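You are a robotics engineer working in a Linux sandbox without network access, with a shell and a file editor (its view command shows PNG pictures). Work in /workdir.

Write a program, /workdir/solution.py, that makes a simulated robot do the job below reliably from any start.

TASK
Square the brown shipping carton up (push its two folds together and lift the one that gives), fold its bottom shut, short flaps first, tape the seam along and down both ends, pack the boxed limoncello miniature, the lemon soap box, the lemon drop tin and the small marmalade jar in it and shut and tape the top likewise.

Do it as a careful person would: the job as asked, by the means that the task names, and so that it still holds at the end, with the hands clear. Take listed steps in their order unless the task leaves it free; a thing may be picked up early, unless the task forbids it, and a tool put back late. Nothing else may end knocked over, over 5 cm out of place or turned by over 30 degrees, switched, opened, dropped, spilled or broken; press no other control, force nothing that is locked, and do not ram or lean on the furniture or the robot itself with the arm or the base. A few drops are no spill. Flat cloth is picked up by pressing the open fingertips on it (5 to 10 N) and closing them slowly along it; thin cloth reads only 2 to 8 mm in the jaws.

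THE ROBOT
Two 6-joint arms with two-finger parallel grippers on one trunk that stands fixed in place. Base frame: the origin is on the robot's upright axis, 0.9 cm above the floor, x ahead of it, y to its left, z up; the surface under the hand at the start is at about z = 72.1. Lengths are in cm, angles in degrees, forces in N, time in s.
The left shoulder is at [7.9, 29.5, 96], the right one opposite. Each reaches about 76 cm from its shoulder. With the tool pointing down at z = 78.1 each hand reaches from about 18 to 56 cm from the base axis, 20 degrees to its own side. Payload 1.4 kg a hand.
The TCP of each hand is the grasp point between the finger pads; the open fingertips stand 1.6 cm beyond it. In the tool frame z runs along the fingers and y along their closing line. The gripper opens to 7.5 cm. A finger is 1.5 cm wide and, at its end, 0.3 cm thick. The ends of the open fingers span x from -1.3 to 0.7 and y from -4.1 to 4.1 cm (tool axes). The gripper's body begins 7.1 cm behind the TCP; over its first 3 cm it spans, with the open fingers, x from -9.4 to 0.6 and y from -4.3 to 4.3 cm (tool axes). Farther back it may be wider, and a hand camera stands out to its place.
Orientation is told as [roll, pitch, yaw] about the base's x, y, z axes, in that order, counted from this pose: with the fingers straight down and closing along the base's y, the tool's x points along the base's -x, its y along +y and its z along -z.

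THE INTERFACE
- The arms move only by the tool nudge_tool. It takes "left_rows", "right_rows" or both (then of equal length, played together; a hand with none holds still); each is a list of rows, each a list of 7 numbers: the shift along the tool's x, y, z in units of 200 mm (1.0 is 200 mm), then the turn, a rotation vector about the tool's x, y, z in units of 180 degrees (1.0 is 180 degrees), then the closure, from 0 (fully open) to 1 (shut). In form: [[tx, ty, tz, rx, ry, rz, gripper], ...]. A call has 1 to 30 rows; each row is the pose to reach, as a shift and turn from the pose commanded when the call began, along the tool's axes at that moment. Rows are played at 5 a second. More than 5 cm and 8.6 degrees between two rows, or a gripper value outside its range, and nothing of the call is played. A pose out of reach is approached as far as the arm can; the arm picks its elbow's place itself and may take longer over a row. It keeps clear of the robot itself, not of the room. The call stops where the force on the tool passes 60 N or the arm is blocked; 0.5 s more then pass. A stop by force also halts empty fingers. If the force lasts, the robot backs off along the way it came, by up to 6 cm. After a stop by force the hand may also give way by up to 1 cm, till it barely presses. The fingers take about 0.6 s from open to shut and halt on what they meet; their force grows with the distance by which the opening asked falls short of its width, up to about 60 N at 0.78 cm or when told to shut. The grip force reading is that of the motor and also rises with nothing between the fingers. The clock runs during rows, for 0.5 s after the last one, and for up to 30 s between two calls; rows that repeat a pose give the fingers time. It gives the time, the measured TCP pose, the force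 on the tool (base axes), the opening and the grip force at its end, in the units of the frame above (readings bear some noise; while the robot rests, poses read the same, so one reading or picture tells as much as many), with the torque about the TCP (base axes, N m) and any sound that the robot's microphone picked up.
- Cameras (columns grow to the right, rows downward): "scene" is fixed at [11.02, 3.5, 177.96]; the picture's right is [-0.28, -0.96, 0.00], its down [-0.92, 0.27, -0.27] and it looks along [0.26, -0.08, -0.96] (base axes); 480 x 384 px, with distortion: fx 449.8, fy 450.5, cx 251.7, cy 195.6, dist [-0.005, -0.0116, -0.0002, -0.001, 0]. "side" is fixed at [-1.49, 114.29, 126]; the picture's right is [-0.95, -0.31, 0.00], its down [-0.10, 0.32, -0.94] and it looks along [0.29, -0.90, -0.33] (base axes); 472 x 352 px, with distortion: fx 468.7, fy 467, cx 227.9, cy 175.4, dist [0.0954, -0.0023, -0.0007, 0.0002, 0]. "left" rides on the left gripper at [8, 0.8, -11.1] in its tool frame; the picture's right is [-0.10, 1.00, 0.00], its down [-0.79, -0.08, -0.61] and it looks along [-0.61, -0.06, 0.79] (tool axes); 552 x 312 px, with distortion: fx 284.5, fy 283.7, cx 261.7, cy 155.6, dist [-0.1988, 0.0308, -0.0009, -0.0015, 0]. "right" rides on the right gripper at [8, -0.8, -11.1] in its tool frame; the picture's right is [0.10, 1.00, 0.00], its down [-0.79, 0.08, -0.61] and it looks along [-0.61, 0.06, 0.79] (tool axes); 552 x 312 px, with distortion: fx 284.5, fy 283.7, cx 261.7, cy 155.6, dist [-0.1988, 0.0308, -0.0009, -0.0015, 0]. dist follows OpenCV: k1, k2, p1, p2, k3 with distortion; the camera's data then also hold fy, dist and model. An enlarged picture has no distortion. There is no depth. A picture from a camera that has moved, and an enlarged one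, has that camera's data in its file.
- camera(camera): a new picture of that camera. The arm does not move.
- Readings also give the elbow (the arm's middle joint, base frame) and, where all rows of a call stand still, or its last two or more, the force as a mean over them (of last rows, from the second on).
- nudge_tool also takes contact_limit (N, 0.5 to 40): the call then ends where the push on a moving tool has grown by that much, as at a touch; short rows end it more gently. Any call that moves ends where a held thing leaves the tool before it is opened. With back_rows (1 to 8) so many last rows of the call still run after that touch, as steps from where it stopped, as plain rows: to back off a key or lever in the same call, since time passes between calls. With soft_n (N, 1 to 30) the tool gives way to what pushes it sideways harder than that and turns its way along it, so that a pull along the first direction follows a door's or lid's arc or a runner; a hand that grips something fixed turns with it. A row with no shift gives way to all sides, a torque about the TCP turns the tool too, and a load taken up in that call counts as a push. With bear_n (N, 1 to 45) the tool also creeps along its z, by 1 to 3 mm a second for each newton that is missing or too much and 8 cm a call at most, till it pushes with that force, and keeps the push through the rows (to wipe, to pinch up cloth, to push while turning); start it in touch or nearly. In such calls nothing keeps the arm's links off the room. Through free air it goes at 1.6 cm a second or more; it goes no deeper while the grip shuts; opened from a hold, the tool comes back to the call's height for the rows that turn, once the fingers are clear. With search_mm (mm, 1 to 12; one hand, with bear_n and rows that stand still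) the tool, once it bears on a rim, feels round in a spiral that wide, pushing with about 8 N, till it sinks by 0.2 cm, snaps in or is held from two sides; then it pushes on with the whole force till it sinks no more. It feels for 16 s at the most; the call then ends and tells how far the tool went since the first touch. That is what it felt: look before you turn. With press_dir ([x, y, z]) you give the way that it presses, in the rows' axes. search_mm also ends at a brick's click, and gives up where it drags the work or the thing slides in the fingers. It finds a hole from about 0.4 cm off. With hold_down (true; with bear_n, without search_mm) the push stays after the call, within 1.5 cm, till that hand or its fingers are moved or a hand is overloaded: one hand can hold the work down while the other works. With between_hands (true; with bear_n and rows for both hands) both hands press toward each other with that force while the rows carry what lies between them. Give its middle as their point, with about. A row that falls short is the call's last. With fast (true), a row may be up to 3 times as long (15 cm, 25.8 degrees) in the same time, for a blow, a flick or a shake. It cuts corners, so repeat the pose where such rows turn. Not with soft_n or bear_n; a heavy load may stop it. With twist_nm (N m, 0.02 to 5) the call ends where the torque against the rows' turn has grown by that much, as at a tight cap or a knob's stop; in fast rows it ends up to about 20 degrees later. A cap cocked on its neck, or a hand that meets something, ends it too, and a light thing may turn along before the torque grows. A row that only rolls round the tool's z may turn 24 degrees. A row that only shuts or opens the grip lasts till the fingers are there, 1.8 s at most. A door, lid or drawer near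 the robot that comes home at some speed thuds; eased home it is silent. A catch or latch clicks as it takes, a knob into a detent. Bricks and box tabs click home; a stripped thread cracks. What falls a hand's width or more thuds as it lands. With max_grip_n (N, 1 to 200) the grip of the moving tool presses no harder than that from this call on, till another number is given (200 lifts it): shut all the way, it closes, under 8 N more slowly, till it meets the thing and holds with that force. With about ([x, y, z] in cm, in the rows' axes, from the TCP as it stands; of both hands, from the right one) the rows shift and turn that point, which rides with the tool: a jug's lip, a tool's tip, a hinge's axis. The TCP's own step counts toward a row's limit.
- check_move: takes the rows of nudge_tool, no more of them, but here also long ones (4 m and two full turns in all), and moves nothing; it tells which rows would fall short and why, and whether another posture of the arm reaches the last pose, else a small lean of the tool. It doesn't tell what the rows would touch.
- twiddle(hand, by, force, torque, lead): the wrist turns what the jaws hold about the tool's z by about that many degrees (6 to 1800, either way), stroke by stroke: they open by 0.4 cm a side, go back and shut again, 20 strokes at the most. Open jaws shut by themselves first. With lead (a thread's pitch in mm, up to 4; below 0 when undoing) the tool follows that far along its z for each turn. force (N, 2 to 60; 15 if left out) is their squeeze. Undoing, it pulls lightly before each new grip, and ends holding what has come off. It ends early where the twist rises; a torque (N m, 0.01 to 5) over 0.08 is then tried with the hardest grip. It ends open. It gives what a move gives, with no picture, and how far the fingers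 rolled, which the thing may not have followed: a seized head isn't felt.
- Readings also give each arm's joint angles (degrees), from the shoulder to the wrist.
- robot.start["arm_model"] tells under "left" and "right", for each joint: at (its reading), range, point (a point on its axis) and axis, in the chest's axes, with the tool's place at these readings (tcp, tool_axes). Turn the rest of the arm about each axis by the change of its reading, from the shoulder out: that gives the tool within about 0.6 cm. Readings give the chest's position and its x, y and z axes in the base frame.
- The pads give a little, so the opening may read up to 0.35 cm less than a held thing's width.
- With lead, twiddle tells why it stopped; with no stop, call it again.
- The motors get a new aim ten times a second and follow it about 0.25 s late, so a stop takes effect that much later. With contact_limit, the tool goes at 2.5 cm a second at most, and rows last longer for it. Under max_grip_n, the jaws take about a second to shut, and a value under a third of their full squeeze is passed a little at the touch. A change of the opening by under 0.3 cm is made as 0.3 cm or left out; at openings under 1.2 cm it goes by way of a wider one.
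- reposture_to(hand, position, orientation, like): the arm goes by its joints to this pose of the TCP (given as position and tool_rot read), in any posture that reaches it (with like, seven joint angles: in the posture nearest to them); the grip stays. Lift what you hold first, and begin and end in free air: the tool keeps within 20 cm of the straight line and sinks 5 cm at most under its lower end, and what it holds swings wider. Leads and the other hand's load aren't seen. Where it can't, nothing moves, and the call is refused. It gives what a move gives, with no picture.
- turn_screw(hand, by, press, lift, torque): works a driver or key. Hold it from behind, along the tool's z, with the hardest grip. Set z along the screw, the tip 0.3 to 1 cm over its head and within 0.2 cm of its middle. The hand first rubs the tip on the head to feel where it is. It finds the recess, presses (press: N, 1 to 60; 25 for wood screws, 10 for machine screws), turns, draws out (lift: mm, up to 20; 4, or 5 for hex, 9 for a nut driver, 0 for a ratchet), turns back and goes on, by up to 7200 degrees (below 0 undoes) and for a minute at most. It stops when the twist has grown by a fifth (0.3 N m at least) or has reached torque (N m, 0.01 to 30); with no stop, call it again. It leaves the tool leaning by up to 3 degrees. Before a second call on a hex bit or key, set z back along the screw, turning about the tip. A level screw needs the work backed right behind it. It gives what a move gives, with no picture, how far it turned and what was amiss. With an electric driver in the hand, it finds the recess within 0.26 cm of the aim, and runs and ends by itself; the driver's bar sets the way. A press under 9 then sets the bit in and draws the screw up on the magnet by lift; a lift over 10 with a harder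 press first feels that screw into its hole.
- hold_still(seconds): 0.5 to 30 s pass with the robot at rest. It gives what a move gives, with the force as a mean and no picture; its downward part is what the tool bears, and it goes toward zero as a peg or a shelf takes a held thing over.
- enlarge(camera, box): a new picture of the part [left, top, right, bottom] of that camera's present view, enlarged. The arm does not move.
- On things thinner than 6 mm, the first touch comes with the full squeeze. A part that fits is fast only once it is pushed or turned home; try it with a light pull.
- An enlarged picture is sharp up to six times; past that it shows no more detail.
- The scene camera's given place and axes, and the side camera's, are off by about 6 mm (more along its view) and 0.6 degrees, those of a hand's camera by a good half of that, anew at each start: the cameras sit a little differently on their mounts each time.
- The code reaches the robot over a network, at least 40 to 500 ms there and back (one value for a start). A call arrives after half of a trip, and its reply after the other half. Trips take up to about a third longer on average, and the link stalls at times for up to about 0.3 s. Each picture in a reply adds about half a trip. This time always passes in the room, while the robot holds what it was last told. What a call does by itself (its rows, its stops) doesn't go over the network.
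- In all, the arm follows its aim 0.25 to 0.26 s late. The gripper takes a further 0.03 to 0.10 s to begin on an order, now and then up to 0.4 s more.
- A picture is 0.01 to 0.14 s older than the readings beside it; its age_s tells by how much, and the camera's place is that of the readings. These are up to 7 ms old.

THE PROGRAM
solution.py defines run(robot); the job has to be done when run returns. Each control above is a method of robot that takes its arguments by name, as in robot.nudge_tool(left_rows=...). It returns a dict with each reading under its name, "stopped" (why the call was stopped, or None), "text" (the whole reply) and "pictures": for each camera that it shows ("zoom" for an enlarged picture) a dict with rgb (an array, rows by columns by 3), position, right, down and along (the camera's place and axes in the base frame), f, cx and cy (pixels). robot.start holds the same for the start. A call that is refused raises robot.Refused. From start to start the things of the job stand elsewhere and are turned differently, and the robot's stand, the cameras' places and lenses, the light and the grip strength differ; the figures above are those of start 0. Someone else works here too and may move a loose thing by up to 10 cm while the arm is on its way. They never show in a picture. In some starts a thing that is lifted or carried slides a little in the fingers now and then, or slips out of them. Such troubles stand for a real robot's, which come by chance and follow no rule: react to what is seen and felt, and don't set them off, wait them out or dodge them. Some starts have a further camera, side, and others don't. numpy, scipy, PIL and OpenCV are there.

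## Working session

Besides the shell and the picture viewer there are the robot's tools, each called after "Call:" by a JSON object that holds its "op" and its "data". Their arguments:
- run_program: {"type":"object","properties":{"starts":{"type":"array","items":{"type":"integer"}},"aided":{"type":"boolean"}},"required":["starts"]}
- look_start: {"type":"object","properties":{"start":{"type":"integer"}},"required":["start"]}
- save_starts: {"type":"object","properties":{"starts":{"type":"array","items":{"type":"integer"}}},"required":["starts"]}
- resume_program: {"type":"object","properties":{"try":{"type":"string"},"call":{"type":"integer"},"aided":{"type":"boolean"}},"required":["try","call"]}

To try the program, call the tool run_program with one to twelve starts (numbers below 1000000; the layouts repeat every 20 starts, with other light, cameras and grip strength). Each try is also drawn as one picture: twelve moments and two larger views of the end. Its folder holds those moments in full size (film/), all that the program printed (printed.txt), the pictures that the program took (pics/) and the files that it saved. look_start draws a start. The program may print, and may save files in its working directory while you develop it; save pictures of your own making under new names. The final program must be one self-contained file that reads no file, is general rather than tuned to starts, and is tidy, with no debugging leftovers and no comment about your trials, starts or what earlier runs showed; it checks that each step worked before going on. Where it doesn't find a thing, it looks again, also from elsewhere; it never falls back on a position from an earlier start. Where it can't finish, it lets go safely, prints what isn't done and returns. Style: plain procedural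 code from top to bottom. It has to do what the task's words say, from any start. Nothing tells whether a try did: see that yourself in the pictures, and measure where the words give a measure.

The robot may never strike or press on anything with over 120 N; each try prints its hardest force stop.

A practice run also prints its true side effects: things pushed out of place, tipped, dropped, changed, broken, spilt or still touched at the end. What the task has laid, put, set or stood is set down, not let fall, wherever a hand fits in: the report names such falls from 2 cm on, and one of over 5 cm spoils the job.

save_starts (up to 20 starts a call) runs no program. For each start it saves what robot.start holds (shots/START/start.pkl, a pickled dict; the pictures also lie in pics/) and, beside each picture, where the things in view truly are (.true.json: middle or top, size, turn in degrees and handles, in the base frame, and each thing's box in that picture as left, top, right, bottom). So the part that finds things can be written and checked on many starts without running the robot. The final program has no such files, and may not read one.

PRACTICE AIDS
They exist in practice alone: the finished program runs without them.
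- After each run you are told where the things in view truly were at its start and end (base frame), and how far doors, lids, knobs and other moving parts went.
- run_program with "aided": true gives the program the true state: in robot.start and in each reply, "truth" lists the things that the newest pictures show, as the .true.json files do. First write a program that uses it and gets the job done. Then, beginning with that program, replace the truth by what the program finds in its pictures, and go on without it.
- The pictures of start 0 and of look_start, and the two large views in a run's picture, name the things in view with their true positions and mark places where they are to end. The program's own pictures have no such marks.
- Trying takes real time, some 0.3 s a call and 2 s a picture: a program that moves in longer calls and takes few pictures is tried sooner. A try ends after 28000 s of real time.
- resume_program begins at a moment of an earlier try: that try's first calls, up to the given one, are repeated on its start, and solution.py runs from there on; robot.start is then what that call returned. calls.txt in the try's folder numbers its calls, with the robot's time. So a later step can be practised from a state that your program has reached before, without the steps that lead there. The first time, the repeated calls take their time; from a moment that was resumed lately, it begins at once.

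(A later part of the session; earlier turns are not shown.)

```bash
cd /workdir && cat src/square.py src/handle.py
```

```text
# ---------------------------------------------------------------- squaring the carton

FLAT_OUTLINE = outline((-LENGTH / 2, -HEIGHT / 2 - FLAP), (LENGTH / 2 + WIDTH, HEIGHT / 2 + FLAP))
PIN = vec(1, -10.8, 0.3)


def bench_frame():
    """The pose, on the bench, of the middle of the wall that the carton lies on."""
    C = S['carton'] @ pose((-WIDTH / 2 * math.cos(math.radians(S['angle'])), 0, 0))
    return pose(on_bench(C[:3, 3]), C[:3, :3])


def opened(C, angle):
    return C @ pose(fold_place(angle, WIDTH / 2) - (LENGTH / 2, 0, -BOARD)), angle, {}


def fold_place(angle, reach=WIDTH):
    """A point of the wall that rises as the carton opens."""
    return vec(LENGTH / 2 + reach * math.cos(math.radians(angle)), 0, reach * math.sin(math.radians(angle)))


def pushers(lean):
    """Hand rotations in which the flank of the closed fingers faces a fold, with their tips leaning so far along x."""
    return np.array([rot((1, 0, 0), spin) @ rot((0, -1, 0), lean) @ down(yaw) for spin in range(-30, 51, 5) for yaw in (90, -90)])


def rocked(T, C, degrees):
    return turned(T, at(T, TIP), C[:3, 1], degrees)


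def pinning():
    """Tool poses, as seen from the carton, that pin its lower flap."""
    return placed([PIN], slanted(range(0, 91, 10), (35, 45, 55), range(-105, 106, 15)))


def squaring_hands(C):
    """How well the hands can square the carton here, and their rotations: to stop the left fold, push the right one, pin a flap."""
    jobs = (('left', placed([(-13.2, -1, 0), (-11, -1, 0)], pushers(15)), ()),
            ('right', placed([(27.8, -1, 0), fold_place(45), fold_place(90)], pushers(-4)), ()), ('left', pinning(), (28, 135)))
    merit, turns = [], []
    for hand, paths, angles in jobs:
        boxes = boxes_but('carton') + [box for angle in angles for box in panels(*opened(C, angle)).values()]
        k, best = choose(hand, C @ paths, -np.abs(paths[:, 0, 2, 0] + 0.3), 1.5, opening=0.1, boxes=boxes, touching=True, partner=False)
        merit.append(best)
        turns.append(paths[k, 0, :3, :3])
    return merit, turns


def squaring_place(now):
    """The best place to square the carton at, and how much better it is than the present one."""
    places = np.vstack([now, grid_of(np.arange(38, 56, 2), np.arange(-34, 1, 2), np.arange(-134, -79, 6))])
    needed = np.vstack([FLAT_OUTLINE, (-13, -1, 0.5), (29, -2, 0.5), *[(-16, y, 5) for y in range(-12, 13, 4)]])
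    room = room_for(bench_pose(places), needed, 5 + 0.9 * np.maximum(needed[:, 0] - LENGTH / 2, 0), 'carton')
    merit = np.minimum(room, 2.5) + 2 * np.minimum(room - 1, 0) - np.linalg.norm((places - (46, -15, -118)) / (4, 12, 12), axis=1)
    merit[0] -= 9 * (abs(now[2] + 107) > 32)
    tried = [(merit[k] + np.minimum(squaring_hands(bench_pose(places[k]))[0], 2).sum(), k) for k in [0, *np.argsort(-merit)[:60]]]
    if S.get('verbose'): print('   squaring place', fm(places[max(tried)[1]], 0), '%.1f room %.1f; now' % (max(tried)[0], room[max(tried)[1]]), fm(now, 0), '%.1f' % tried[0][0])  #dev
    return places[max(tried)[1]], max(tried)[0] - tried[0][0]


def slide_carton(now, goal):
    """A fingertip of each hand presses on the flat carton, and they slide it to the goal, or to a station on a clear way there."""
    detours = np.random.default_rng(0).normal(size=(600, 3)) * np.linspace(0, 1, 600)[:, None]
    stations = (now + goal) / 2 + detours * (6, 6, 12)
    ways = np.concatenate([np.linspace(now, stations, 8)[1:], np.linspace(stations, goal, 8)[1:-1]])
    room = room_for(bench_pose(ways), FLAT_OUTLINE, 14, 'carton')
    k = np.argmax(np.minimum(room, 1).sum(0) - 2 * np.linalg.norm(detours, axis=1) ** 0.5)
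    way = bench_pose(np.linspace(now, goal if k == 0 and abs(goal[2] - now[2]) < 60 else stations[k], 7))
    spots, turns, paths, bonus = grid_of((-8, -2, 4, 10, 15), (-9, -3, 3, 9), 0.8), gripping(slanted(range(0, 360, 20), (10, 20, 30, 40, 50), range(0, 360, 20)), -UP), {}, {}
    for hand in HANDS:
        aside = SIDE[hand] * (spots - (3, 0, 0)) @ way[3, 1, :3]
        paths[hand] = np.concatenate([placed([at(C, p) for C in way], turns) for p in spots[aside > 3]])
        bonus[hand] = np.repeat(aside[aside > 3] / 8, len(turns)) - paths[hand][:, 0, 2, 2]
    paths = choose_pair(paths, bonus, 3, opening=0.1, touching=True, boxes=boxes_but('carton'))
    paths = {hand: path for hand, path in paths.items() if merits(hand, path[None], opening=0.1, touching=True, boxes=boxes_but('carton')) > 1}
    for hand in paths:
        travel(hand, eased(hand, shifted(paths[hand][0], 4 * UP)), 0.1)
    move(speed=4, wait=2, **{hand: [path[0], pressing(hand, path[0], (-8 * UP, TIP))] for hand, path in paths.items()})
    move(speed=5, wait=3, **{hand: [pressing(hand, B, (3.5 * unit(B[:3, 3] - A[:3, 3]) - 8 * UP, TIP)) for A, B in zip(path, path[1:])]
                             for hand, path in paths.items()})
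    move(speed=8, **{hand: [measured(hand), eased(hand, shifted(measured(hand), 5 * UP))] for hand in paths})
    note_carton(*opened(way[-1], FLAT_ANGLE))
    see_flat_carton(on_bench(S['carton'][:3, 3]), 22)


def place_flat_carton(tolerance):
    """Slides the flat carton till it lies about as well for squaring as it can."""
    for _ in range(6):
        C = bench_frame()
        now = vec(*C[:2, 3], wrap(heading(C[:3, 0]) + 110) - 110)
        goal, gain = squaring_place(now)
        if gain < tolerance:
            break
        slide_carton(now, goal)


def tip_distance():
    return np.linalg.norm(at(measured('left'), TIP) - at(measured('right'), TIP))


def push_folds(newtons):
    """The hands push the two folds together, rocking till they bear evenly on them, and the right one lifts its fold as it gives."""
    C = bench_frame()
    (stop, push, _), along = squaring_hands(C)[1], C[:3, 0]
    stop, start = C @ placed((-11.7, -1, 0), stop), C @ placed((27.8, -1, 0), push)
    travel('left', eased('left', shifted(stop, 4 * UP - 1.5 * along)), 0.1)
    move(speed=5, left=[shifted(stop, UP - 1.5 * along), shifted(stop, -1.5 * along), pressing('left', stop, (-3 * UP, TIP))])
    travel('right', eased('right', shifted(start, 4 * UP)), 0.1)
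    move(speed=3, right=[start, shifted(start, -4 * along)])

    def squeeze(angle, strength=12, left=0, right=0):
        T = C @ placed(fold_place(angle) - (1.2, 1, 0.5), push)
        thrust = unit(at(stop, TIP) - at(T, TIP)) * strength
        move(speed=4, turn_speed=10, wait=2, left=pressing('left', rocked(stop, C, left), (-thrust * (1, 1, 0) - 7 * UP, TIP)),
             right=pressing('right', rocked(T, C, right), (thrust, TIP)))
        if S.get('verbose', 0) > 1: print('%d,%d,%d %.0f/%.0f d%.1f:%.1f' % (angle, left, right, -force('left') @ along, force('right') @ along, tip_distance(), true_carton()[1]), end=' | ')  #dev
        return tip_distance()

    flat = squeeze(FLAT_ANGLE)
    for left, right in ((0, 0), (-6, 0), (6, 0), (-6, -3), (6, -3), (-6, 3), (6, 3), (0, 0)):
        squeeze(7, newtons, left, right)
    squeeze(20, 15)
    gave = squeeze(38) < flat - 1
    for angle in (54, 68, 82) if gave else (20, FLAT_ANGLE):
        squeeze(angle, 10)
    shot()  #dev
    move(speed=6, right=list(C @ placed([fold_place(65, 15), fold_place(40, 16), fold_place(20, 17.5)], push)) if gave else start,
         left=pressing('left', stop, (-3 * UP, TIP)))
    move(speed=8, left=[stop, eased('left', shifted(stop, 6 * UP - 2 * along))], right=eased('right', shifted(S['aim']['right'], 3 * UP)))
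    note_carton(*opened(C, 30 if gave else FLAT_ANGLE))
    park(*HANDS)
    see_carton(spread=2.5, angle_spread=15)


def overbend():
    """With the lower flap pinned, pushes the walls so far past square that they spring back to square."""
    C, now = bench_frame(), S['angle']
    angles = np.r_[np.linspace(now - 12, 136, 9), 120, 100, 82]
    states = [opened(C, a) for a in np.maximum(angles, now)]
    points = [fold_place(a) - fold_place(max(a, 90), 2.2) + fold_place(0, 0) for a in angles]
    pushes = placed(points, gripping(slanted(range(90, 271, 15), (10, 20, 30, 40), range(0, 360, 15)), vec(-1, 0, 0)))
    pair = choose_pair({'left': C @ pinning().repeat(len(angles), 1), 'right': C @ pushes}, {'left': 0, 'right': -pushes[:, 0, 0, 2]},
                       opening=0.1, touching=True, **surroundings(states, ['right', 'back']))
    pin, way = pair['left'][0], pair['right']
    thrusts = [C[:3, :3] @ rot((0, -1, 0), a) @ UP * np.clip(a - rest, 0, 54) / 6 for a, rest in zip(angles, np.repeat((now, 85), (9, 3)))]
    travel('left', pin @ pose((0, 0, -5)), 0.1)
    move(speed=4, left=[shifted(pin, 1.2 * UP), pin, pressing('left', pin, (-17 * UP, TIP))])
    travel('right', shifted(way[0], 2 * C[:3, 0]), 0.1)
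    for part, wait in ((slice(9), 6), (slice(9, None), 0)):
        move(speed=7, wait=wait, right=[pressing('right', T, (thrust, TIP)) for T, thrust in zip(way[part], thrusts[part])],
             left=[pressing('left', pin, (-thrust * (1, 1, 0) - 17 * UP, TIP)) for thrust in thrusts[part]])
        if wait and S.get('verbose', 0) > 1: shot(); dbg('', 'right', TIP, C, ' '); true_carton('pushed')  #dev
    move(speed=6, left=[pin, pin @ pose((0, 0, -5))], right=shifted(way[-1], 4 * C[:3, 0] + 3 * UP))
    note_carton(*opened(C, 88))
    park(*HANDS)
    see_carton(spread=2, angle_spread=12)


def square_up():
    for attempt in range(8):
        if S['angle'] < 10:
            place_flat_carton(1 + attempt)
        if S['angle'] < 22:
            push_folds(22 + attempt)
        elif S['angle'] < 86.5:
            overbend()
        else:
            return
    raise Failed('the carton does not stay square')
# ---------------------------------------------------------------- turning the carton and folding its flaps

SHORT, LONG = ('left', 'right'), ('front', 'back')
HOLD, FLAP_GAP = 28, 3.5


def resting(K, angle=90.0, folds=None):
    """The pose, raised or lowered till the carton stands on the bench."""
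    lowest = min(at(T, CUBE * half)[:, 2].min() for T, half in panels(K, angle, S['folds'] if folds is None else folds).values())
    return shifted(K, (S['table'] - lowest) * UP)


def fit_carton(K, views, spread, angle_spread, flaps, flap_spread):
    """How well the carton fits the views when it stands near this pose, and its state (pose, angle, folds) then."""
    def state(v):
        folds = {**S['folds'], **dict(zip(flaps, v[4:]))}
        return resting(shifted(turned(K, K[:3, 3], UP, v[2]), (*v[:2], 0)), v[3], folds), v[3], folds

    found, share, _ = fit_edges(lambda v: (list(panels(*state(v)).values()), [view['pose'] for view in views]),
                                [0, 0, 0, S['angle']] + [S['folds'].get(flap, 0) for flap in flaps],
                                [spread, spread, 4 * spread, angle_spread] + [flap_spread] * len(flaps), views, (45, 20, 8, 3, 2))
    return share, state(found)


def see_carton(poses=None, spread=1.5, angle_spread=2.0, flaps=(), flap_spread=15.0):
    """Finds the carton again, first where it should be and then farther off, with its squareness and these flaps' angles."""
    poses, dice, best = poses or [S['carton']], np.random.default_rng(0), (0, None)
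    views = [look('scene', poses[0][:3, 3], 26)]
    for wide in np.linspace(0, 1, 25) ** 0.5:
        for K in poses:
            K = shifted(turned(K, K[:3, 3], UP, 35 * wide * dice.normal()), 7 * wide * dice.normal(size=3))
            best = max(best, fit_carton(K, views, spread + 2 * wide, angle_spread + 8 * wide, flaps, flap_spread), key=lambda fit: fit[0])
        if best[0] > 0.6:
            break
    if best[0] < 0.4:
        raise Failed('the carton is not to be seen')
    note_carton(*best[1])
    if S.get('verbose'):
        print('   seen', fm(S['carton'][:3, 3]), 'az %.0f' % heading(S['carton'][:3, 0]), fm([S['angle']] + [S['folds'][f] for f in flaps]), 'share %.2f wide %.1f' % (best[0], wide))
    return S['carton']


def surroundings(states, handled=()):
    """Settings for the clearance of a path along which the carton goes through these states (pose, angle, folds)."""
    shapes = [panels(*state) for state in states]
    moving = {name: (np.array([shape[name][0] for shape in shapes]), half) for name, (_, half) in shapes[0].items()}
    still = [box for name, thing in S['things'].items() if name != 'carton' for box in thing]
    return {'boxes': still + [box for name, box in moving.items() if name not in handled], 'handled': [moving[name] for name in handled]}


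def flap_grips(flap):
    """Tool poses, in the carton's frame, that take a flap by its faces, and the way out from it."""
    F, half = panels(np.eye(4), S['angle'], S['folds'])[flap]
    out = vec(0, ENDS[flap[1]], 0)
    return [(F @ placed(out * (FLAP / 2 - 2.8) + (along * (half[0] - 2.5), 0, 0), rot(UP, slant) @ axes(-out, (side, 0, 0))), F[:3, :3] @ out,
             -abs(along) - abs(slant) / 60) for along in np.linspace(-1, 1, 7) for slant in range(-60, 61, 10) for side in (1, -1)]


def plan_carry(K, goal, grips, opening):
    """The best way to take the carton from one pose to another: merit, hand, its path, and the first and last step with shut jaws."""
    tipping = K[2, :3] @ goal[2, :3] < 0.9
    way = [shifted(resting(between(K, goal, k / 9), S['angle']), tipping * (3 < k < 9) * UP) for k in range(10)]
    scene = surroundings([(T, S['angle'], S['folds']) for T in [K] + way + [goal]])
    way, (G, out, liking) = np.array(way), (np.array(part) for part in zip(*grips))
    loose = [(a, b) for a in range(4 if abs(K[2, 1]) < 0.5 else 1) for b in (8, 9)] if tipping else [(0, 9)]
    paths = []
    for first, last in loose:
        exact = way @ G[:, None]
        R = exact[:, np.clip(np.arange(10), first, last), :3, :3]
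        held = pose(exact[..., :3, 3] - exact[..., :3, 2] + R[..., 2], R)[:, [0, *range(10), 9]]
        held[:, 0, :3, 3] += 5 * out @ K[:3, :3].T
        held[:, -1, :3, 3] += 4.5 * out @ goal[:3, :3].T
        paths.append(held)
    paths, bonus = np.concatenate(paths), np.concatenate([liking - 0.2 * first - 0.4 * (9 - last) for first, last in loose])
    picks = {hand: choose(hand, paths, bonus, 2, opening=opening, partner=False, **scene) for hand in HANDS}
    hand = max(HANDS, key=lambda h: picks[h][1])
    k, merit = picks[hand]
    return merit, hand, list(paths[k]), *loose[k // len(G)]


def carry_carton(goals, flaps):
    """A hand takes the carton by one of these flaps and sets it down in one of these poses; tells whether it stands so."""
    K, opening = S['carton'], 6.5
    grips = [g for flap in flaps for g in flap_grips(flap)]
    plans = [(*plan_carry(K, resting(goal, S['angle']), grips, opening), resting(goal, S['angle'])) for goal in goals]
    merit, hand, path, first, last, goal = max(plans, key=lambda plan: plan[0])
    print('   carry', hand, '%.1f' % merit, first, last)  #dev
    park(other(hand))
    travel(hand, path[0], opening)
    move(speed=6, **{hand: path[1:first + 2]})
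    grip(wait=5, **{hand: 0})
    for T in path[first + 2:last + 2]:
        move(speed=10, turn_speed=25, **{hand: T})
    grip(**{hand: opening})
    move(speed=8, **{hand: path[-2:]})
    note_carton(goal, S['angle'])
    park(hand)
    see_carton(poses=[goal, resting(pose(goal[:3, 3], K[:3, :3]))], angle_spread=4)
    return S['carton'][2, :3] @ goal[2, :3] > 0.9


def gripping(turns, push):
    """Those of the hand rotations in which the pads, and not the smooth edge of the fingers, meet what is pushed this way."""
    return turns[np.abs(turns[:, :, 0] @ push + 0.17) < 0.25]


def lay_carton(goal):
    """Fingertips clasp the end walls off their middle and lift; the carton swings with the left hand and is lowered on to its side."""
    K, goal = S['carton'], resting(goal)
    upper, axis = np.sign(goal[2, 2]), K[:3, 0]
    edge, grasp = vec(0, HEIGHT / 2 + FLAP, -upper * WIDTH / 2), vec(0, -1, upper * 4.8)
    stages = np.array([(0, 0, 0, 3), (0, 0, 0, 0), (0.2, 0.2, 0.8, 0), (0.5, 0.8, 1.5, 0), (0.7, 1, 2, 0), (0.85, 1, 1, 0), (1, 1, -0.3, 0), (1, 1, 0, 3)])
    way = [placed((1 - slide) * at(K, edge) + slide * at(goal, edge) + rise * UP, between(K, goal, turn)[:3, :3], edge) for turn, slide, rise, _ in stages]
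    turns = slanted(range(0, 360, 10), range(20, 90, 7), range(0, 360, 12))
    rolls = np.array([rot(UP, np.sign(rotvec(goal[:3, :3] @ K[:3, :3].T) @ axis) * 110 * turn) for turn in stages[:, 0]])
    turns = {'left': turns[turns[:, :, 2] @ axis > 0.91][:, None] @ rolls, 'right': gripping(turns, -axis)[:, None]}
    points = {hand: np.array([at(T, grasp - (SIDE[hand] * (LENGTH / 2 + off), 0, 0)) for T, off in zip(way, stages[:, 3])]) for hand in HANDS}
    paths = choose_pair({hand: pose(points[hand] - turns[hand] @ TIP, turns[hand]) for hand in HANDS},
                        {hand: 4 * SIDE[hand] * turns[hand][:, 0, :, 2] @ axis for hand in HANDS},
                        opening=0.1, touching=True, **surroundings([(T, S['angle'], S['folds']) for T in way]))
    for hand in HANDS:
        travel(hand, paths[hand][0], 0.1)
    clasp = {hand: [pressing(hand, T, (7 * SIDE[hand] * axis, TIP)) for T in paths[hand]] for hand in HANDS}
    move(speed=4, wait=2, **{hand: [paths[hand][1], clasp[hand][1]] for hand in HANDS})
    for k in range(2, 7):
        move(speed=5, turn_speed=20, **{hand: clasp[hand][k] for hand in HANDS})
    move(speed=5, **{hand: list(paths[hand][-2:]) for hand in HANDS})
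    note_carton(goal, S['angle'])
    park(*HANDS)
    see_carton(poses=[goal, resting(pose(goal[:3, 3], K[:3, :3]))])
    return S['carton'][2, :3] @ goal[2, :3] > 0.9


def flap_point(flap, angle, along, radius, side=1.0):
    """A point just off the outer face (with side -1, the inner one) of a flap that stands at this angle."""
    return at(panels(S['carton'], S['angle'], {flap: angle})[flap][0], (along, ENDS[flap[1]] * (radius - FLAP / 2), -0.48 * side))


def best_hand(paths, bonus=0.0, enough=2.0, hands=HANDS, **settings):
    """The hand that can best follow one of these paths, and that path's number; the other hand is parked."""
    picks = {hand: choose(hand, np.array(paths), bonus, enough, partner=False, **settings) for hand in hands}
    hand = max(hands, key=lambda h: picks[h][1])
    park(other(hand))
    return hand, picks[hand][0]


def with_flap(flap, angle):
    return S['carton'], S['angle'], {**S['folds'], flap: angle}


def bend_paths(flap, angle):
    """The ways for a hand to take a flap and bend it, how they are liked, and the carton's states along them."""
    now, rest = S['folds'].get(flap, 0.0), resting_angle(angle)
    states = [with_flap(flap, a) for a in (now, *np.linspace(now, angle, 5), rest, rest)]
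    turns = [panels(*state)[flap][0] @ inv(panels(*states[0])[flap][0]) @ S['carton'] for state in states]
    grips = flap_grips(flap)
    paths = [[T @ shifted(G, 4.5 * out * (k in (0, 7))) for k, T in enumerate(turns)] for G, out, _ in grips]
    return np.array(paths), np.array([liking / 3 for _, _, liking in grips]), states


def bend_along(hand, path):
    travel(hand, path[0], FLAP_GAP)
    move(speed=6, **{hand: path[1]})
    grip(wait=5, **{hand: 0})
    move(speed=6, turn_speed=25, wait=2, **{hand: list(path[2:6])})
    shot(None, 16); true_carton('bent')  #dev
    move(speed=6, turn_speed=25, **{hand: path[6]})
    grip(**{hand: FLAP_GAP})
    move(speed=8, **{hand: path[7]})


def bend(flap, angle):
    """A hand takes a flap by its faces and turns it about its crease."""
    paths, bonus, states = bend_paths(flap, angle)
    hand, k = best_hand(paths, bonus, opening=FLAP_GAP, **surroundings(states))
    bend_along(hand, paths[k])
    note_carton(*states[-1])
    park(hand)


def bend_over(flap, angle, short):
    """The left hand pushes a short flap level and holds it there, while the right hand bends a long flap over it."""
    now, places = S['folds'][short], (-2, 0, 2)
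    note_carton(*with_flap(short, 95))
    paths, bonus, states = bend_paths(flap, angle)
    turns = slanted(range(0, 360, 15), (16, 24, 32, 40, 48), range(0, 360, 20))
    pins = np.concatenate([placed([flap_point(short, 95, along, 4.8)] * len(states), turns) for along in places])
    pair = choose_pair({'left': pins, 'right': paths}, {'left': -2 * pins[:, 0, 2, 2], 'right': bonus}, opening=FLAP_GAP, touching=True,
                       **surroundings(states, [short]))
    along = at(inv(panels(S['carton'], S['angle'])[short][0]) @ pair['left'][0], TIP)[0]
    way = placed([flap_point(short, a, along, 4.8) for a in np.linspace(now - 20, 100, 8)], pair['left'][0, :3, :3])
    note_carton(*with_flap(short, now))
    travel('left', way[0], 0.1)
    follow(left=way[1:])
    note_carton(*states[0])
    bend_along('right', pair['right'])
    note_carton(*states[-1])
    park('right')
    move(speed=5, left=[way[-3], way[-3] @ pose((0, 0, -8))])
    note_carton(*with_flap(short, 84))
    park('left')


def resting_angle(angle):
    """How far a flap stays bent after it has been bent so far."""
    return 0.6 * angle - 5 * np.sign(angle)


def fold_pair(walls, end, angle):
    """The closed fingers of both hands push two opposite flaps in or out together, so that the carton stays where it is."""
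    order = sorted(walls, key=lambda wall: -panels(S['carton'])[wall][0][1, 3])
    flaps, sense = {hand: (wall, end) for hand, wall in zip(HANDS, order)}, np.sign(angle)
    now = {flap: S['folds'].get(flap, 0.0) for flap in flaps.values()}

    def points(hand, first, last, count):
        return [flap_point(flaps[hand], a, 0, np.interp(a, (-10, 10, 60, 95), (4.8, 5.8, 5.8, 4.8)), sense) for a in np.linspace(first, last, count)]

    states = [(S['carton'], S['angle'], {**S['folds'], **{flap: a + t * (angle - a) for flap, a in now.items()}}) for t in (0, *np.linspace(0, 1, 6))]
    turns = slanted(range(0, 360, 15), (8, 16, 24, 32, 40, 48, 56, 64), range(0, 360, 20))
    paths = {hand: placed(points(hand, now[flap] - 22 * sense, 0, 1) + points(hand, now[flap], angle, 6), turns) for hand, flap in flaps.items()}
    paths = choose_pair(paths, dict.fromkeys(HANDS, -2 * turns[:, 2, 2]), opening=0.1, touching=True, **surroundings(states, now))
    for hand in HANDS:
        travel(hand, paths[hand][0], 0.1)
    count = 5 + int(max(abs(angle - a) for a in now.values()) / 9)
    follow(**{hand: placed(points(hand, now[flap] - 10 * sense, angle, count), paths[hand][0, :3, :3]) for hand, flap in flaps.items()})
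    shot(seam_point(end, 0, 3), 16); true_carton('folded')  #dev
    move(speed=8, **{hand: list(placed(points(hand, angle, resting_angle(angle) - 20 * sense, 8), paths[hand][0, :3, :3])) for hand in HANDS})
    note_carton(S['carton'], S['angle'], {**S['folds'], **dict.fromkeys(now, resting_angle(angle))})
    park(*HANDS)


def crease(flap, angle):
    """The open jaws go down over a bent flap and its wall and press the two together."""
    now, radius = S['folds'][flap], 4.6
    angles = [now - 25, now, 100, 125]
    inward = panels(S['carton'], S['angle'])[flap[0]][0][:3, 2]
    paths, spots, bonus = [], [], []
    for side in (1, -1):
        for along in (-4.5, -3, -1.5, 0, 1.5, 3, 4.5):
            for tilt in range(-30, 31, 5):
                for lean in (-8, 0, 8):
                    R = axes(-UP, np.cross(UP, side * inward)) @ rot((1, 0, 0), lean) @ rot((0, 1, 0), tilt)
                    spots.append((side, along))
                    paths.append(placed([flap_point(flap, a, along, radius) for a in angles], R, TIP + (0, side * 3.9, 0)))
                    bonus.append(-abs(tilt) / 30 - abs(lean) / 10)
    hand, k = best_hand(paths, np.array(bonus), opening=FULL_GAP, touching=True, **surroundings([with_flap(flap, max(a, now)) for a in angles], [flap]))
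    path, (side, along) = list(paths[k]), spots[k]
    travel(hand, path[0], FULL_GAP)
    move(speed=4, **{hand: [pressing(hand, T, (-5 * (a > now) * UP, TIP)) for T, a in zip(path[1:], angles[1:])]})
    opening = radius * math.sin(math.radians(angle)) + BOARD
    T = placed(flap_point(flap, angle, along, radius, 0.4), path[0][:3, :3], TIP + (0, side * opening / 2, 0))
    move(speed=3, gaps={hand: opening}, wait=4, **{hand: pressing(hand, T, (-4 * UP, TIP))})
    print('   pinched %.2f of %.2f' % (gap(hand), opening), fl(), end='; ')  #dev
    move(speed=3, gaps={hand: FULL_GAP}, **{hand: path[-1]})
    move(speed=8, **{hand: shifted(path[-1], 10 * UP)})
    print('free', fl())  #dev
    note_carton(*with_flap(flap, resting_angle(angle)))


def seam_point(end, along, rise=0.0):
    return at(S['carton'], (along, ENDS[end] * (HEIGHT / 2 + BOARD / 2 + rise), 0))


def hold_shut(end, along):
    """The open fingers of the left hand, one on either side of the seam, press both long flaps down."""
    K, flaps = S['carton'], [(wall, end) for wall in LONG]
    turns = np.array([rot(K[:3, 2], lean) @ axes(-UP, side * K[:3, 0]) for side in (1, -1) for lean in range(-50, 51, 5)])
    paths = placed([seam_point(end, along, 9), seam_point(end, along)], turns)
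    shut = (K, S['angle'], {**S['folds'], **{flap: 90 for flap in flaps}})
    above, T = paths[choose('left', paths, bonus=3 * turns[:, 2, 2], opening=FULL_GAP, touching=True, **surroundings([(K, S['angle'], S['folds']), shut], flaps))[0]]
    travel('left', above, FULL_GAP)
    move(speed=4, wait=2, left=[shifted(T, 5 * UP), pressing('left', shifted(T, 2 * UP), (-7 * UP, TIP)), pressing('left', T, (-HOLD * UP, TIP))])
    note_carton(*shut)
    return T
```

```bash
cd /workdir && cat src/tape.py src/close.py src/pack.py exp/p1.py; cat tools/build.py; ls exp tools
```

```text
# ---------------------------------------------------------------- the tape gun

ROLLER, ROLLER_RADIUS, GUN_WEIGHT, GUN_MIDDLE = vec(10.6, -6.15, 2.9), 1.2, 4.7, vec(-1, -0.5, 2.5)
GUN_BALLS = np.array([(*(2.8 * toward(a))[:2], 2.9, 3.1) for a in range(0, 360, 45)] + [(x, -2.75, 2.9, 1.8) for x in (-11, -14, -17.3)]
                     + [(6.5, -3.5, 2.9, 2.2)])
GUN_GRIP = placed((-7.2, -2.75, 0.9), rot((0, 1, 0), -20) @ down(180))


def gun_at(point, way, pitch):
    """The gun's pose with its roller at a point, heading this way, its handle tilted forward from upright."""
    R = axes(np.cross(UP, way), -UP * math.cos(math.radians(pitch)) - way * math.sin(math.radians(pitch)))
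    return placed(point, R, ROLLER)


def swing_gun(goal):
    """Turns the gun about its roll as it lies on the bench."""
    G = S['poses']['gun']
    grips = [placed((x, -2.75, 1.2), rot((0, 1, 0), -lean) @ down()) for x in (-9, -12) for lean in range(0, 51, 10)]
    way = [between(G, goal, t) for t in np.linspace(0, 1, 5)]
    paths = np.array([[T @ H for T in [shifted(G, 7 * UP)] + way + [shifted(goal, 7 * UP)]] for H in grips])
    del S['things']['gun']
    path = list(paths[choose('right', paths, opening=6, touching=True)[0]])
    note_thing('gun', G)
    travel('right', path[0], 6)
    move(right=path[1], speed=6, wait=1)
    grip(right=0, wait=5)
    move(right=[pressing('right', T, (3 * UP, TIP)) for T in path[1:-1]] + [path[-2]], speed=8, turn_speed=25, wait=2)
    grip(right=6)
    move(right=path[-1], speed=8)
    note_thing('gun', goal)


def bearing(G, push=(0, 0, 0)):
    """The right hand's aim that holds the gun in this pose and pushes so with its roller."""
    return pressing('right', G @ GUN_GRIP, (GUN_WEIGHT * UP, at(inv(GUN_GRIP), GUN_MIDDLE)), (push, at(inv(GUN_GRIP), ROLLER)))


def take_gun():
    """Turns the gun till the right hand can take its handle with the camera to the front, and lifts it."""
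    moves = sorted(((back, left, turn) for back in range(0, 21, 2) for left in range(0, 13, 2) for turn in range(-30, 81, 10)),
                   key=lambda m: np.linalg.norm(vec(1, 1.3, 0.05) * m))
    for back, left, turn in moves:
        G = S['poses']['gun'] @ pose((-back, left, 0), rot(UP, turn))
        if solve_arm('right', np.array([shifted(G, z * UP) @ GUN_GRIP for z in (0, 8)]))[1].min() > 12:
            break
    print('gun move', back, left, turn)
    if back or left or turn:
        swing_gun(G)
    travel('right', shifted(G, 7 * UP) @ GUN_GRIP, 7)
    look('right'); print('gun err', fm((inv(G) @ gun0())[:3, 3]), '%.1f' % heading((inv(G) @ gun0())[:3, 0]))
    move(right=G @ GUN_GRIP, speed=6, wait=2)
    grip(right=0, wait=5)
    del S['things']['gun']
    S['held']['right'] = np.column_stack([at(inv(GUN_GRIP), GUN_BALLS[:, :3]), GUN_BALLS[:, 3]])
    move(right=[bearing(shifted(G, z * UP)) for z in (1, 7)], speed=8, wait=2)


def lay_gun():
    """Lays the gun back where it was taken."""
    G = S['poses']['gun']
    travel('right', bearing(shifted(G, 7 * UP)))
    move(right=[bearing(shifted(G, 0.5 * UP)), G @ GUN_GRIP], speed=3, wait=2)
    grip(right=7)
    move(right=shifted(G, 7 * UP) @ GUN_GRIP, speed=8)
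    S['held']['right'] = None
    note_thing('gun', G)


def gun_over(end, ahead, rise):
    """The gun's pose with its roller so far along the seam from the middle, and so far above it."""
    return gun_at(seam_point(end, -ahead, rise), -S['carton'][:3, 0], np.interp(ahead, (-12, -7, 10.5, 12), (13, 18, 44, 54)))


def roll(end, first, last, normal):
    """Presses the roller on a face of the carton and rolls it from one place to another; gives how often the tape was heard."""
    S['heard'], miss = '', np.zeros(3)
    move(right=bearing(gun_over(end, *first)), speed=4)
    for place in np.linspace(first, last, 2 + int(math.dist(first, last) / 1.6)):
        G = gun_over(end, *place)
        move(right=bearing(shifted(G, miss), -8 * normal), speed=4, wait=1)
        short = at(G, ROLLER) - at(measured('right') @ inv(GUN_GRIP), ROLLER)
        miss = np.clip(miss + 0.6 * (short - normal * (short @ normal)), -2.5, 2.5)
        print(fm(at(inv(S['carton']) @ measured('right') @ inv(GUN_GRIP), ROLLER)) + '*' * str(S['reading'].get('heard')).count('rip'), end='')  #dev
    move(right=bearing(shifted(G, 0.3 * normal)), speed=6)
    print(S['heard'].count('rip'))  #dev
    return S['heard'].count('rip')


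def hold_aside(end):
    """The closed fingers of the left hand press the carton down beside the way of the gun."""
    mates = np.array([gun_over(end, *place) @ GUN_GRIP for place in ((-7, 1.2), (-3, 1.2), (2, 1.2), (7, 1.2), (12, 1.2), (12.5, -5))])
    turns = slanted(range(0, 360, 15), (20, 30, 40, 50, 60), range(0, 360, 20))
    paths = np.concatenate([placed([seam_point(end, along) + 6 * np.cross(UP, S['carton'][:3, 0])] * len(mates), turns) for along in (-3, 0, 3)])
    T = paths[choose('left', paths, bonus=-2 * paths[:, 0, 2, 2], opening=0.1, touching=True, partner=mates)[0]][0]
    travel('left', shifted(T, 3 * UP), 0.1)
    move(left=[T] + [pressing('left', T, (-push * UP, TIP)) for push in (8, HOLD)], speed=5, wait=2)
    return T


def tape_seam(end):
    """Runs the gun up one end wall, along the seam and down the other wall, and cuts the tape; tells whether all of it took."""
    hold = hold_shut(end, -3)
    way, wall, top = -S['carton'][:3, 0], (LENGTH + BOARD) / 2 + ROLLER_RADIUS, ROLLER_RADIUS
    travel('right', bearing(gun_over(end, -wall - 3, -4)))
    rips = [roll(end, (-wall, -5.8), (-wall, -0.8), -way)]
    move(right=[bearing(gun_over(end, *place)) for place in ((-wall, top), (1 - wall, top + 0.5))], speed=4)
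    rips.append(roll(end, (-10.4, top), (-7, top), UP))
    move(left=[hold, shifted(hold, 4 * way + 6 * UP)], speed=8)
    hold = hold_aside(end)
    rips[-1] += roll(end, (-7, top), (10.4, top), UP)
    move(right=[bearing(gun_over(end, *place)) for place in ((wall, top), (wall + 0.7, 0), (wall + 0.7, -1.2))], speed=4)
    rips.append(roll(end, (wall, -1.2), (wall, -5.8), way))
    G = gun_over(end, wall, -5.8)
    cut = turned(G, at(G, ROLLER), np.cross(way, UP), 26)
    move(right=[bearing(T, -4 * way) for T in (G, cut)], speed=4, turn_speed=15, wait=2)
    move(right=[bearing(cut), bearing(shifted(cut, 4 * way))], speed=4)
    move(left=[hold, shifted(hold, 5 * UP)], speed=8)
    print('   tape', rips, S['heard'])  #dev
    return min(rips) >= 2 and 'snap' in S['heard']
# ---------------------------------------------------------------- shutting an end

def standing(end, place, yaw):
    """The carton's pose with this end up."""
    return pose((*place[:2], 0), rot(UP, yaw) @ rot((1, 0, 0), 90 * ENDS[end]))


def close_end(end):
    short, long = [(wall, end) for wall in SHORT], [(wall, end) for wall in LONG]
    for flap in short:
        bend(flap, 60)
    park(*HANDS)
    see_carton(flaps=short)
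    fold_pair(SHORT, end, 118)
    see_carton(flaps=short)
    for flap in short:
        crease(flap, 155)
    park(*HANDS)
    see_carton(flaps=short)
    checkpoint('short')  #dev
    for flap in long:
        bend(flap, 48)
    park(*HANDS)
    see_carton(flaps=long)
    fold_pair(LONG, end, 88)
    see_carton(flaps=long)
# ---------------------------------------------------------------- packing

BERTHS = {'limoncello': (-2.6, -4.0, 0), 'soap box': (-5.5, 1.3, 0), 'jar': (1.9, 1.3, 0), 'tin': (-5.0, 1.0, 3.0)}
PITCHES, TILTS = np.arange(-54, 37, 6), np.arange(-20, 21, 5)
GOODS_GRIP = 12


def berth(name):
    """Where in the carton a thing is to lie; the end under the right flap stays free, so that this flap can be creased."""
    along, across, level = BERTHS[name]
    K = S['carton']
    return pose(at(K, (along, BOARD + level - HEIGHT / 2, across)), rot(UP, heading(K[:3, 0])))


def raised(hand, T, rises):
    """Tool poses so far straight above each of these."""
    above = pose(T[..., None, :3, 3] + np.outer(rises, UP), T[..., None, :3, :3])
    return np.where((np.array(rises) > 1)[:, None, None], eased(hand, above), above)


def holds(hand, name, places, pitches, tilts, rises, opening):
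    """For each of these poses of a thing and each pitch of the fingers: the merit of the best hold on it, and its tool pose."""
    length, width, height = GOODS[name]
    grid = np.stack(np.meshgrid(pitches, tilts, range(0, 360, 15 if length == width else 180), indexing='ij'), -1).reshape(-1, 3)
    R = FINGERS_DOWN @ Rotation.from_euler('yxz', grid, degrees=True).as_matrix()
    tip = max(0.6, height - 2.8) + np.abs(R[:, 2, 1]) * opening / 2
    T = np.array(places)[:, None] @ pose(np.outer(tip, UP) - R @ TIP + (R @ vec(0.5, 0, 1.1)) * vec(1, 1, 0), R)
    boxes = [box for key, thing in S['things'].items() if key != name for box in thing]
    merit = merits(hand, raised(hand, T.reshape(-1, 4, 4), rises), enough=1.5, opening=opening, boxes=boxes, touching=True, partner=False)
    merit = (merit.reshape(T.shape[:2]) - np.abs(grid[:, 1]) / 20 - np.abs(grid[:, 0] - 15) / 200).reshape(len(places), len(pitches), -1)
    return merit.max(2), np.take_along_axis(T.reshape(*merit.shape, 4, 4), merit.argmax(2)[..., None, None, None], 2)[:, :, 0]


def best_transfer(hand, name, places, bonus=0.0):
    """The best way for a hand to take a thing to one of these places: merit, the place, and the tool poses at both ends."""
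    takes, starts = holds(hand, name, [S['poses'][name]], PITCHES, TILTS, (0, 3, 7), FULL_GAP)
    many = len(places) > 1
    able = np.argsort(-takes[0])[:4 if many else None]
    puts, ends = holds(hand, name, places, PITCHES[able], (-10, 0, 10) if many else TILTS, (0, 5, 10), GOODS[name][1] + 1)
    merit = np.minimum(takes[:, able], puts) + 0.2 * (takes[:, able] + puts) + np.reshape(bonus, (-1, 1))
    i, k = np.unravel_index(merit.argmax(), merit.shape)
    print('   take %.1f put %.1f pitch %d' % (takes[0, able[k]], puts[i, k], PITCHES[able[k]]))  #dev
    return merit[i, k], places[i], starts[0, able[k]], ends[i, k]


def staging_places(name):
    """Free places on the bench for a thing, and how well the right hand could pack it from each."""
    spots = MAP[::8, ::8].reshape(-1, 3) + S['table'] * UP
    spots = spots[np.abs(np.linalg.norm(spots[:, :2] - (6, -30), axis=1) - 39) < 14]
    spots = spots[np.linalg.norm(spots[:, :2] - (6, 30), axis=1) < 64]
    length, width, _ = GOODS[name]
    places = np.array([pose(spot, rot(UP, yaw)) for spot in spots for yaw in range(0, 1 if length == width else 180, 20)])
    corners = places[:, None, :3, 3] + (CUBE[::2] * (length / 2, width / 2, 0)) @ np.swapaxes(places[:, :3, :3], 1, 2)
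    free = bench_margin(corners) - 1.5
    for box in (box for key, thing in S['things'].items() if key != name for box in thing):
        free = np.minimum(free, box_distance(corners, box))
    places, free = places[free.min(1) > 1], free.min(1)[free.min(1) > 1]
    pitches = PITCHES[np.argsort(-holds('right', name, [berth(name)], PITCHES, TILTS, (0, 5, 10), width + 1)[0][0])[:3]]
    return places, holds('right', name, places, pitches, [0], (0, 7), FULL_GAP)[0].max(1) + 0.1 * np.minimum(free, 4)


def transfer(hand, name, place, start, end):
    """Takes a thing up and sets it down elsewhere; tells whether it was in the fingers all the way."""
    width = GOODS[name][1]
    follow(**{hand: raised(hand, start, (6, 3.5, 0, 0))})
    grip(wait=7, options={'max_grip_n': GOODS_GRIP}, **{hand: 0})
    print('   grip %.2f' % gap(hand), S['reading'][hand + '_finger_force'], end=' '); dbg('at', hand, TIP, S['poses'][name])  #dev
    G = S['poses'][name]
    del S['things'][name]
    reach = (GOODS[name][0] - width) / 2
    S['held'][hand] = np.array([(*at(inv(start) @ G, (x, 0, GOODS[name][2] / 2)), 0.6 * width) for x in (-reach, 0, reach)])
    move(speed=8, **{hand: list(raised(hand, start, (3, 7)))})
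    inside = box_distance(place[:3, 3], (S['carton'], vec(LENGTH, HEIGHT, WIDTH) / 2)) < 1
    way = list(raised(hand, end, (19, 14, 10, 7, 4.5, 2, 0.6, -0.1) if inside else (6, 2, 0.6, -0.1)))
    travel(hand, way[0])
    follow(**{hand: way})
    print('   gap %.2f' % gap(hand), end=' '); dbg('at', hand, TIP, place)  #dev
    grip(options={'max_grip_n': 200}, **{hand: min(gap(hand) + 1.2, FULL_GAP)})
    S['held'][hand] = None
    move(speed=8, **{hand: way[-3::-1]})
    note_thing(name, place)
#use base plan see find square handle tape close pack dev
def bench_margin(p): return p[...,0]-33-0.1*p[...,1]
def run(robot):
    robot=dev_begin(robot,STATE); S['whole']=look(); S['goods']={}
    S['bias']=S['carton'][:3,3]-true_carton('now')[0][:3,3]; S['bias'][2]=S['table']-TRUTH['order board']['foot_top_z'][0]; S['bias'][1]=0.2
    for n in GOODS: del S['things'][TRUE_NAME[n]]; note_good(n,true_good(n))
    t=TRUTH['order board']; S['things']['board']=[(pose(t['centre']+S['bias'],rot(UP,t['yaw'])),vec(*t['size'])/2)]
    note_carton(S['carton'],90,{(w,'bottom'):90 for w in WALLS})
    for ws in (SHORT,LONG): fold_pair(ws,'top',-42); see_carton(flaps=[(w,'top') for w in ws])
    carry_carton([standing('top',(44,-28),-80)],[(w,'top') for w in WALLS]); true_carton('moved'); checkpoint('opened')
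    for n in BERTHS:
      for k in range(5):
        look(); note_good(n,true_good(n))
        hand='right'; m,place,a,b=best_transfer('right',n,[berth(n)])
        if m<0:
            places,ease=staging_places(n); keep=np.argsort(-ease)[:150]; hand='left'
            m,place,a,b=best_transfer('left',n,places[keep],2*np.minimum(ease[keep],1.6))
        travel(hand,eased(hand,shifted(a,4*UP)@pose((0,0,-4))),FULL_GAP); look(hand)
        try: transfer(hand,n,place,a,b)
        except Slipped:
            S['held'][hand]=None; park(hand); continue
        if hand=='right': del S['things'][n]; look('right'); park('right'); see_carton(); true_good(n,True); break
        park(hand)
    checkpoint('packed')
"""build.py exp/x.py [checkpoint.pkl]: solution.py = library + experiment"""
import sys,base64,zlib,re
exp=open(sys.argv[1]).read()
m=re.match(r'#use (.*)',exp)
parts=m.group(1).split() if m else ['base','dev']
out=''.join(open(f'/workdir/src/{p}.py').read()+'\n' for p in parts)
state=repr(base64.b64encode(zlib.compress(open(sys.argv[2],'rb').read())).decode()) if len(sys.argv)>2 else 'None'
out+=f'STATE = {state}\n'+exp
compile(out,'solution.py','exec')
open('/workdir/solution.py','w').write(out)
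exp:
c1.py
e1.py
e10.py
e11.py
e12.py
e13.py
e14.py
e15.py
e16.py
e17.py
e18.py
e19.py
e2.py
e3.py
e4.py
e5.py
e6.py
e7.py
e8.py
e9.py
f1.py
f2.py
f3.py
f4.py
g1.py
g2.py
h1.py
h2.py
h3.py
h4.py
p1.py
p2.py
p3.py
q1.py
q2.py
q3.py
s1.py
s2.py
s3.py
t1.py
t2.py
t3.py
t4.py

tools:
build.py
cal.pkl
cal0.py
cal1.py
cal2.py
cal3.py
cal4.py
dry.py
film.py
last.py
lay.pkl
lg.py
lib.py
maps.py
mont.py
sim.py
stiff.py
sv0.pkl
sv1.pkl
sv10.pkl
sv11.pkl
sv12.pkl
sv13.pkl
sv14.pkl
sv15.pkl
sv16.pkl
sv17.pkl
sv18.pkl
sv19.pkl
sv2.pkl
sv3.pkl
sv4.pkl
sv5.pkl
sv6.pkl
sv7.pkl
sv8.pkl
sv9.pkl
tips.py
```

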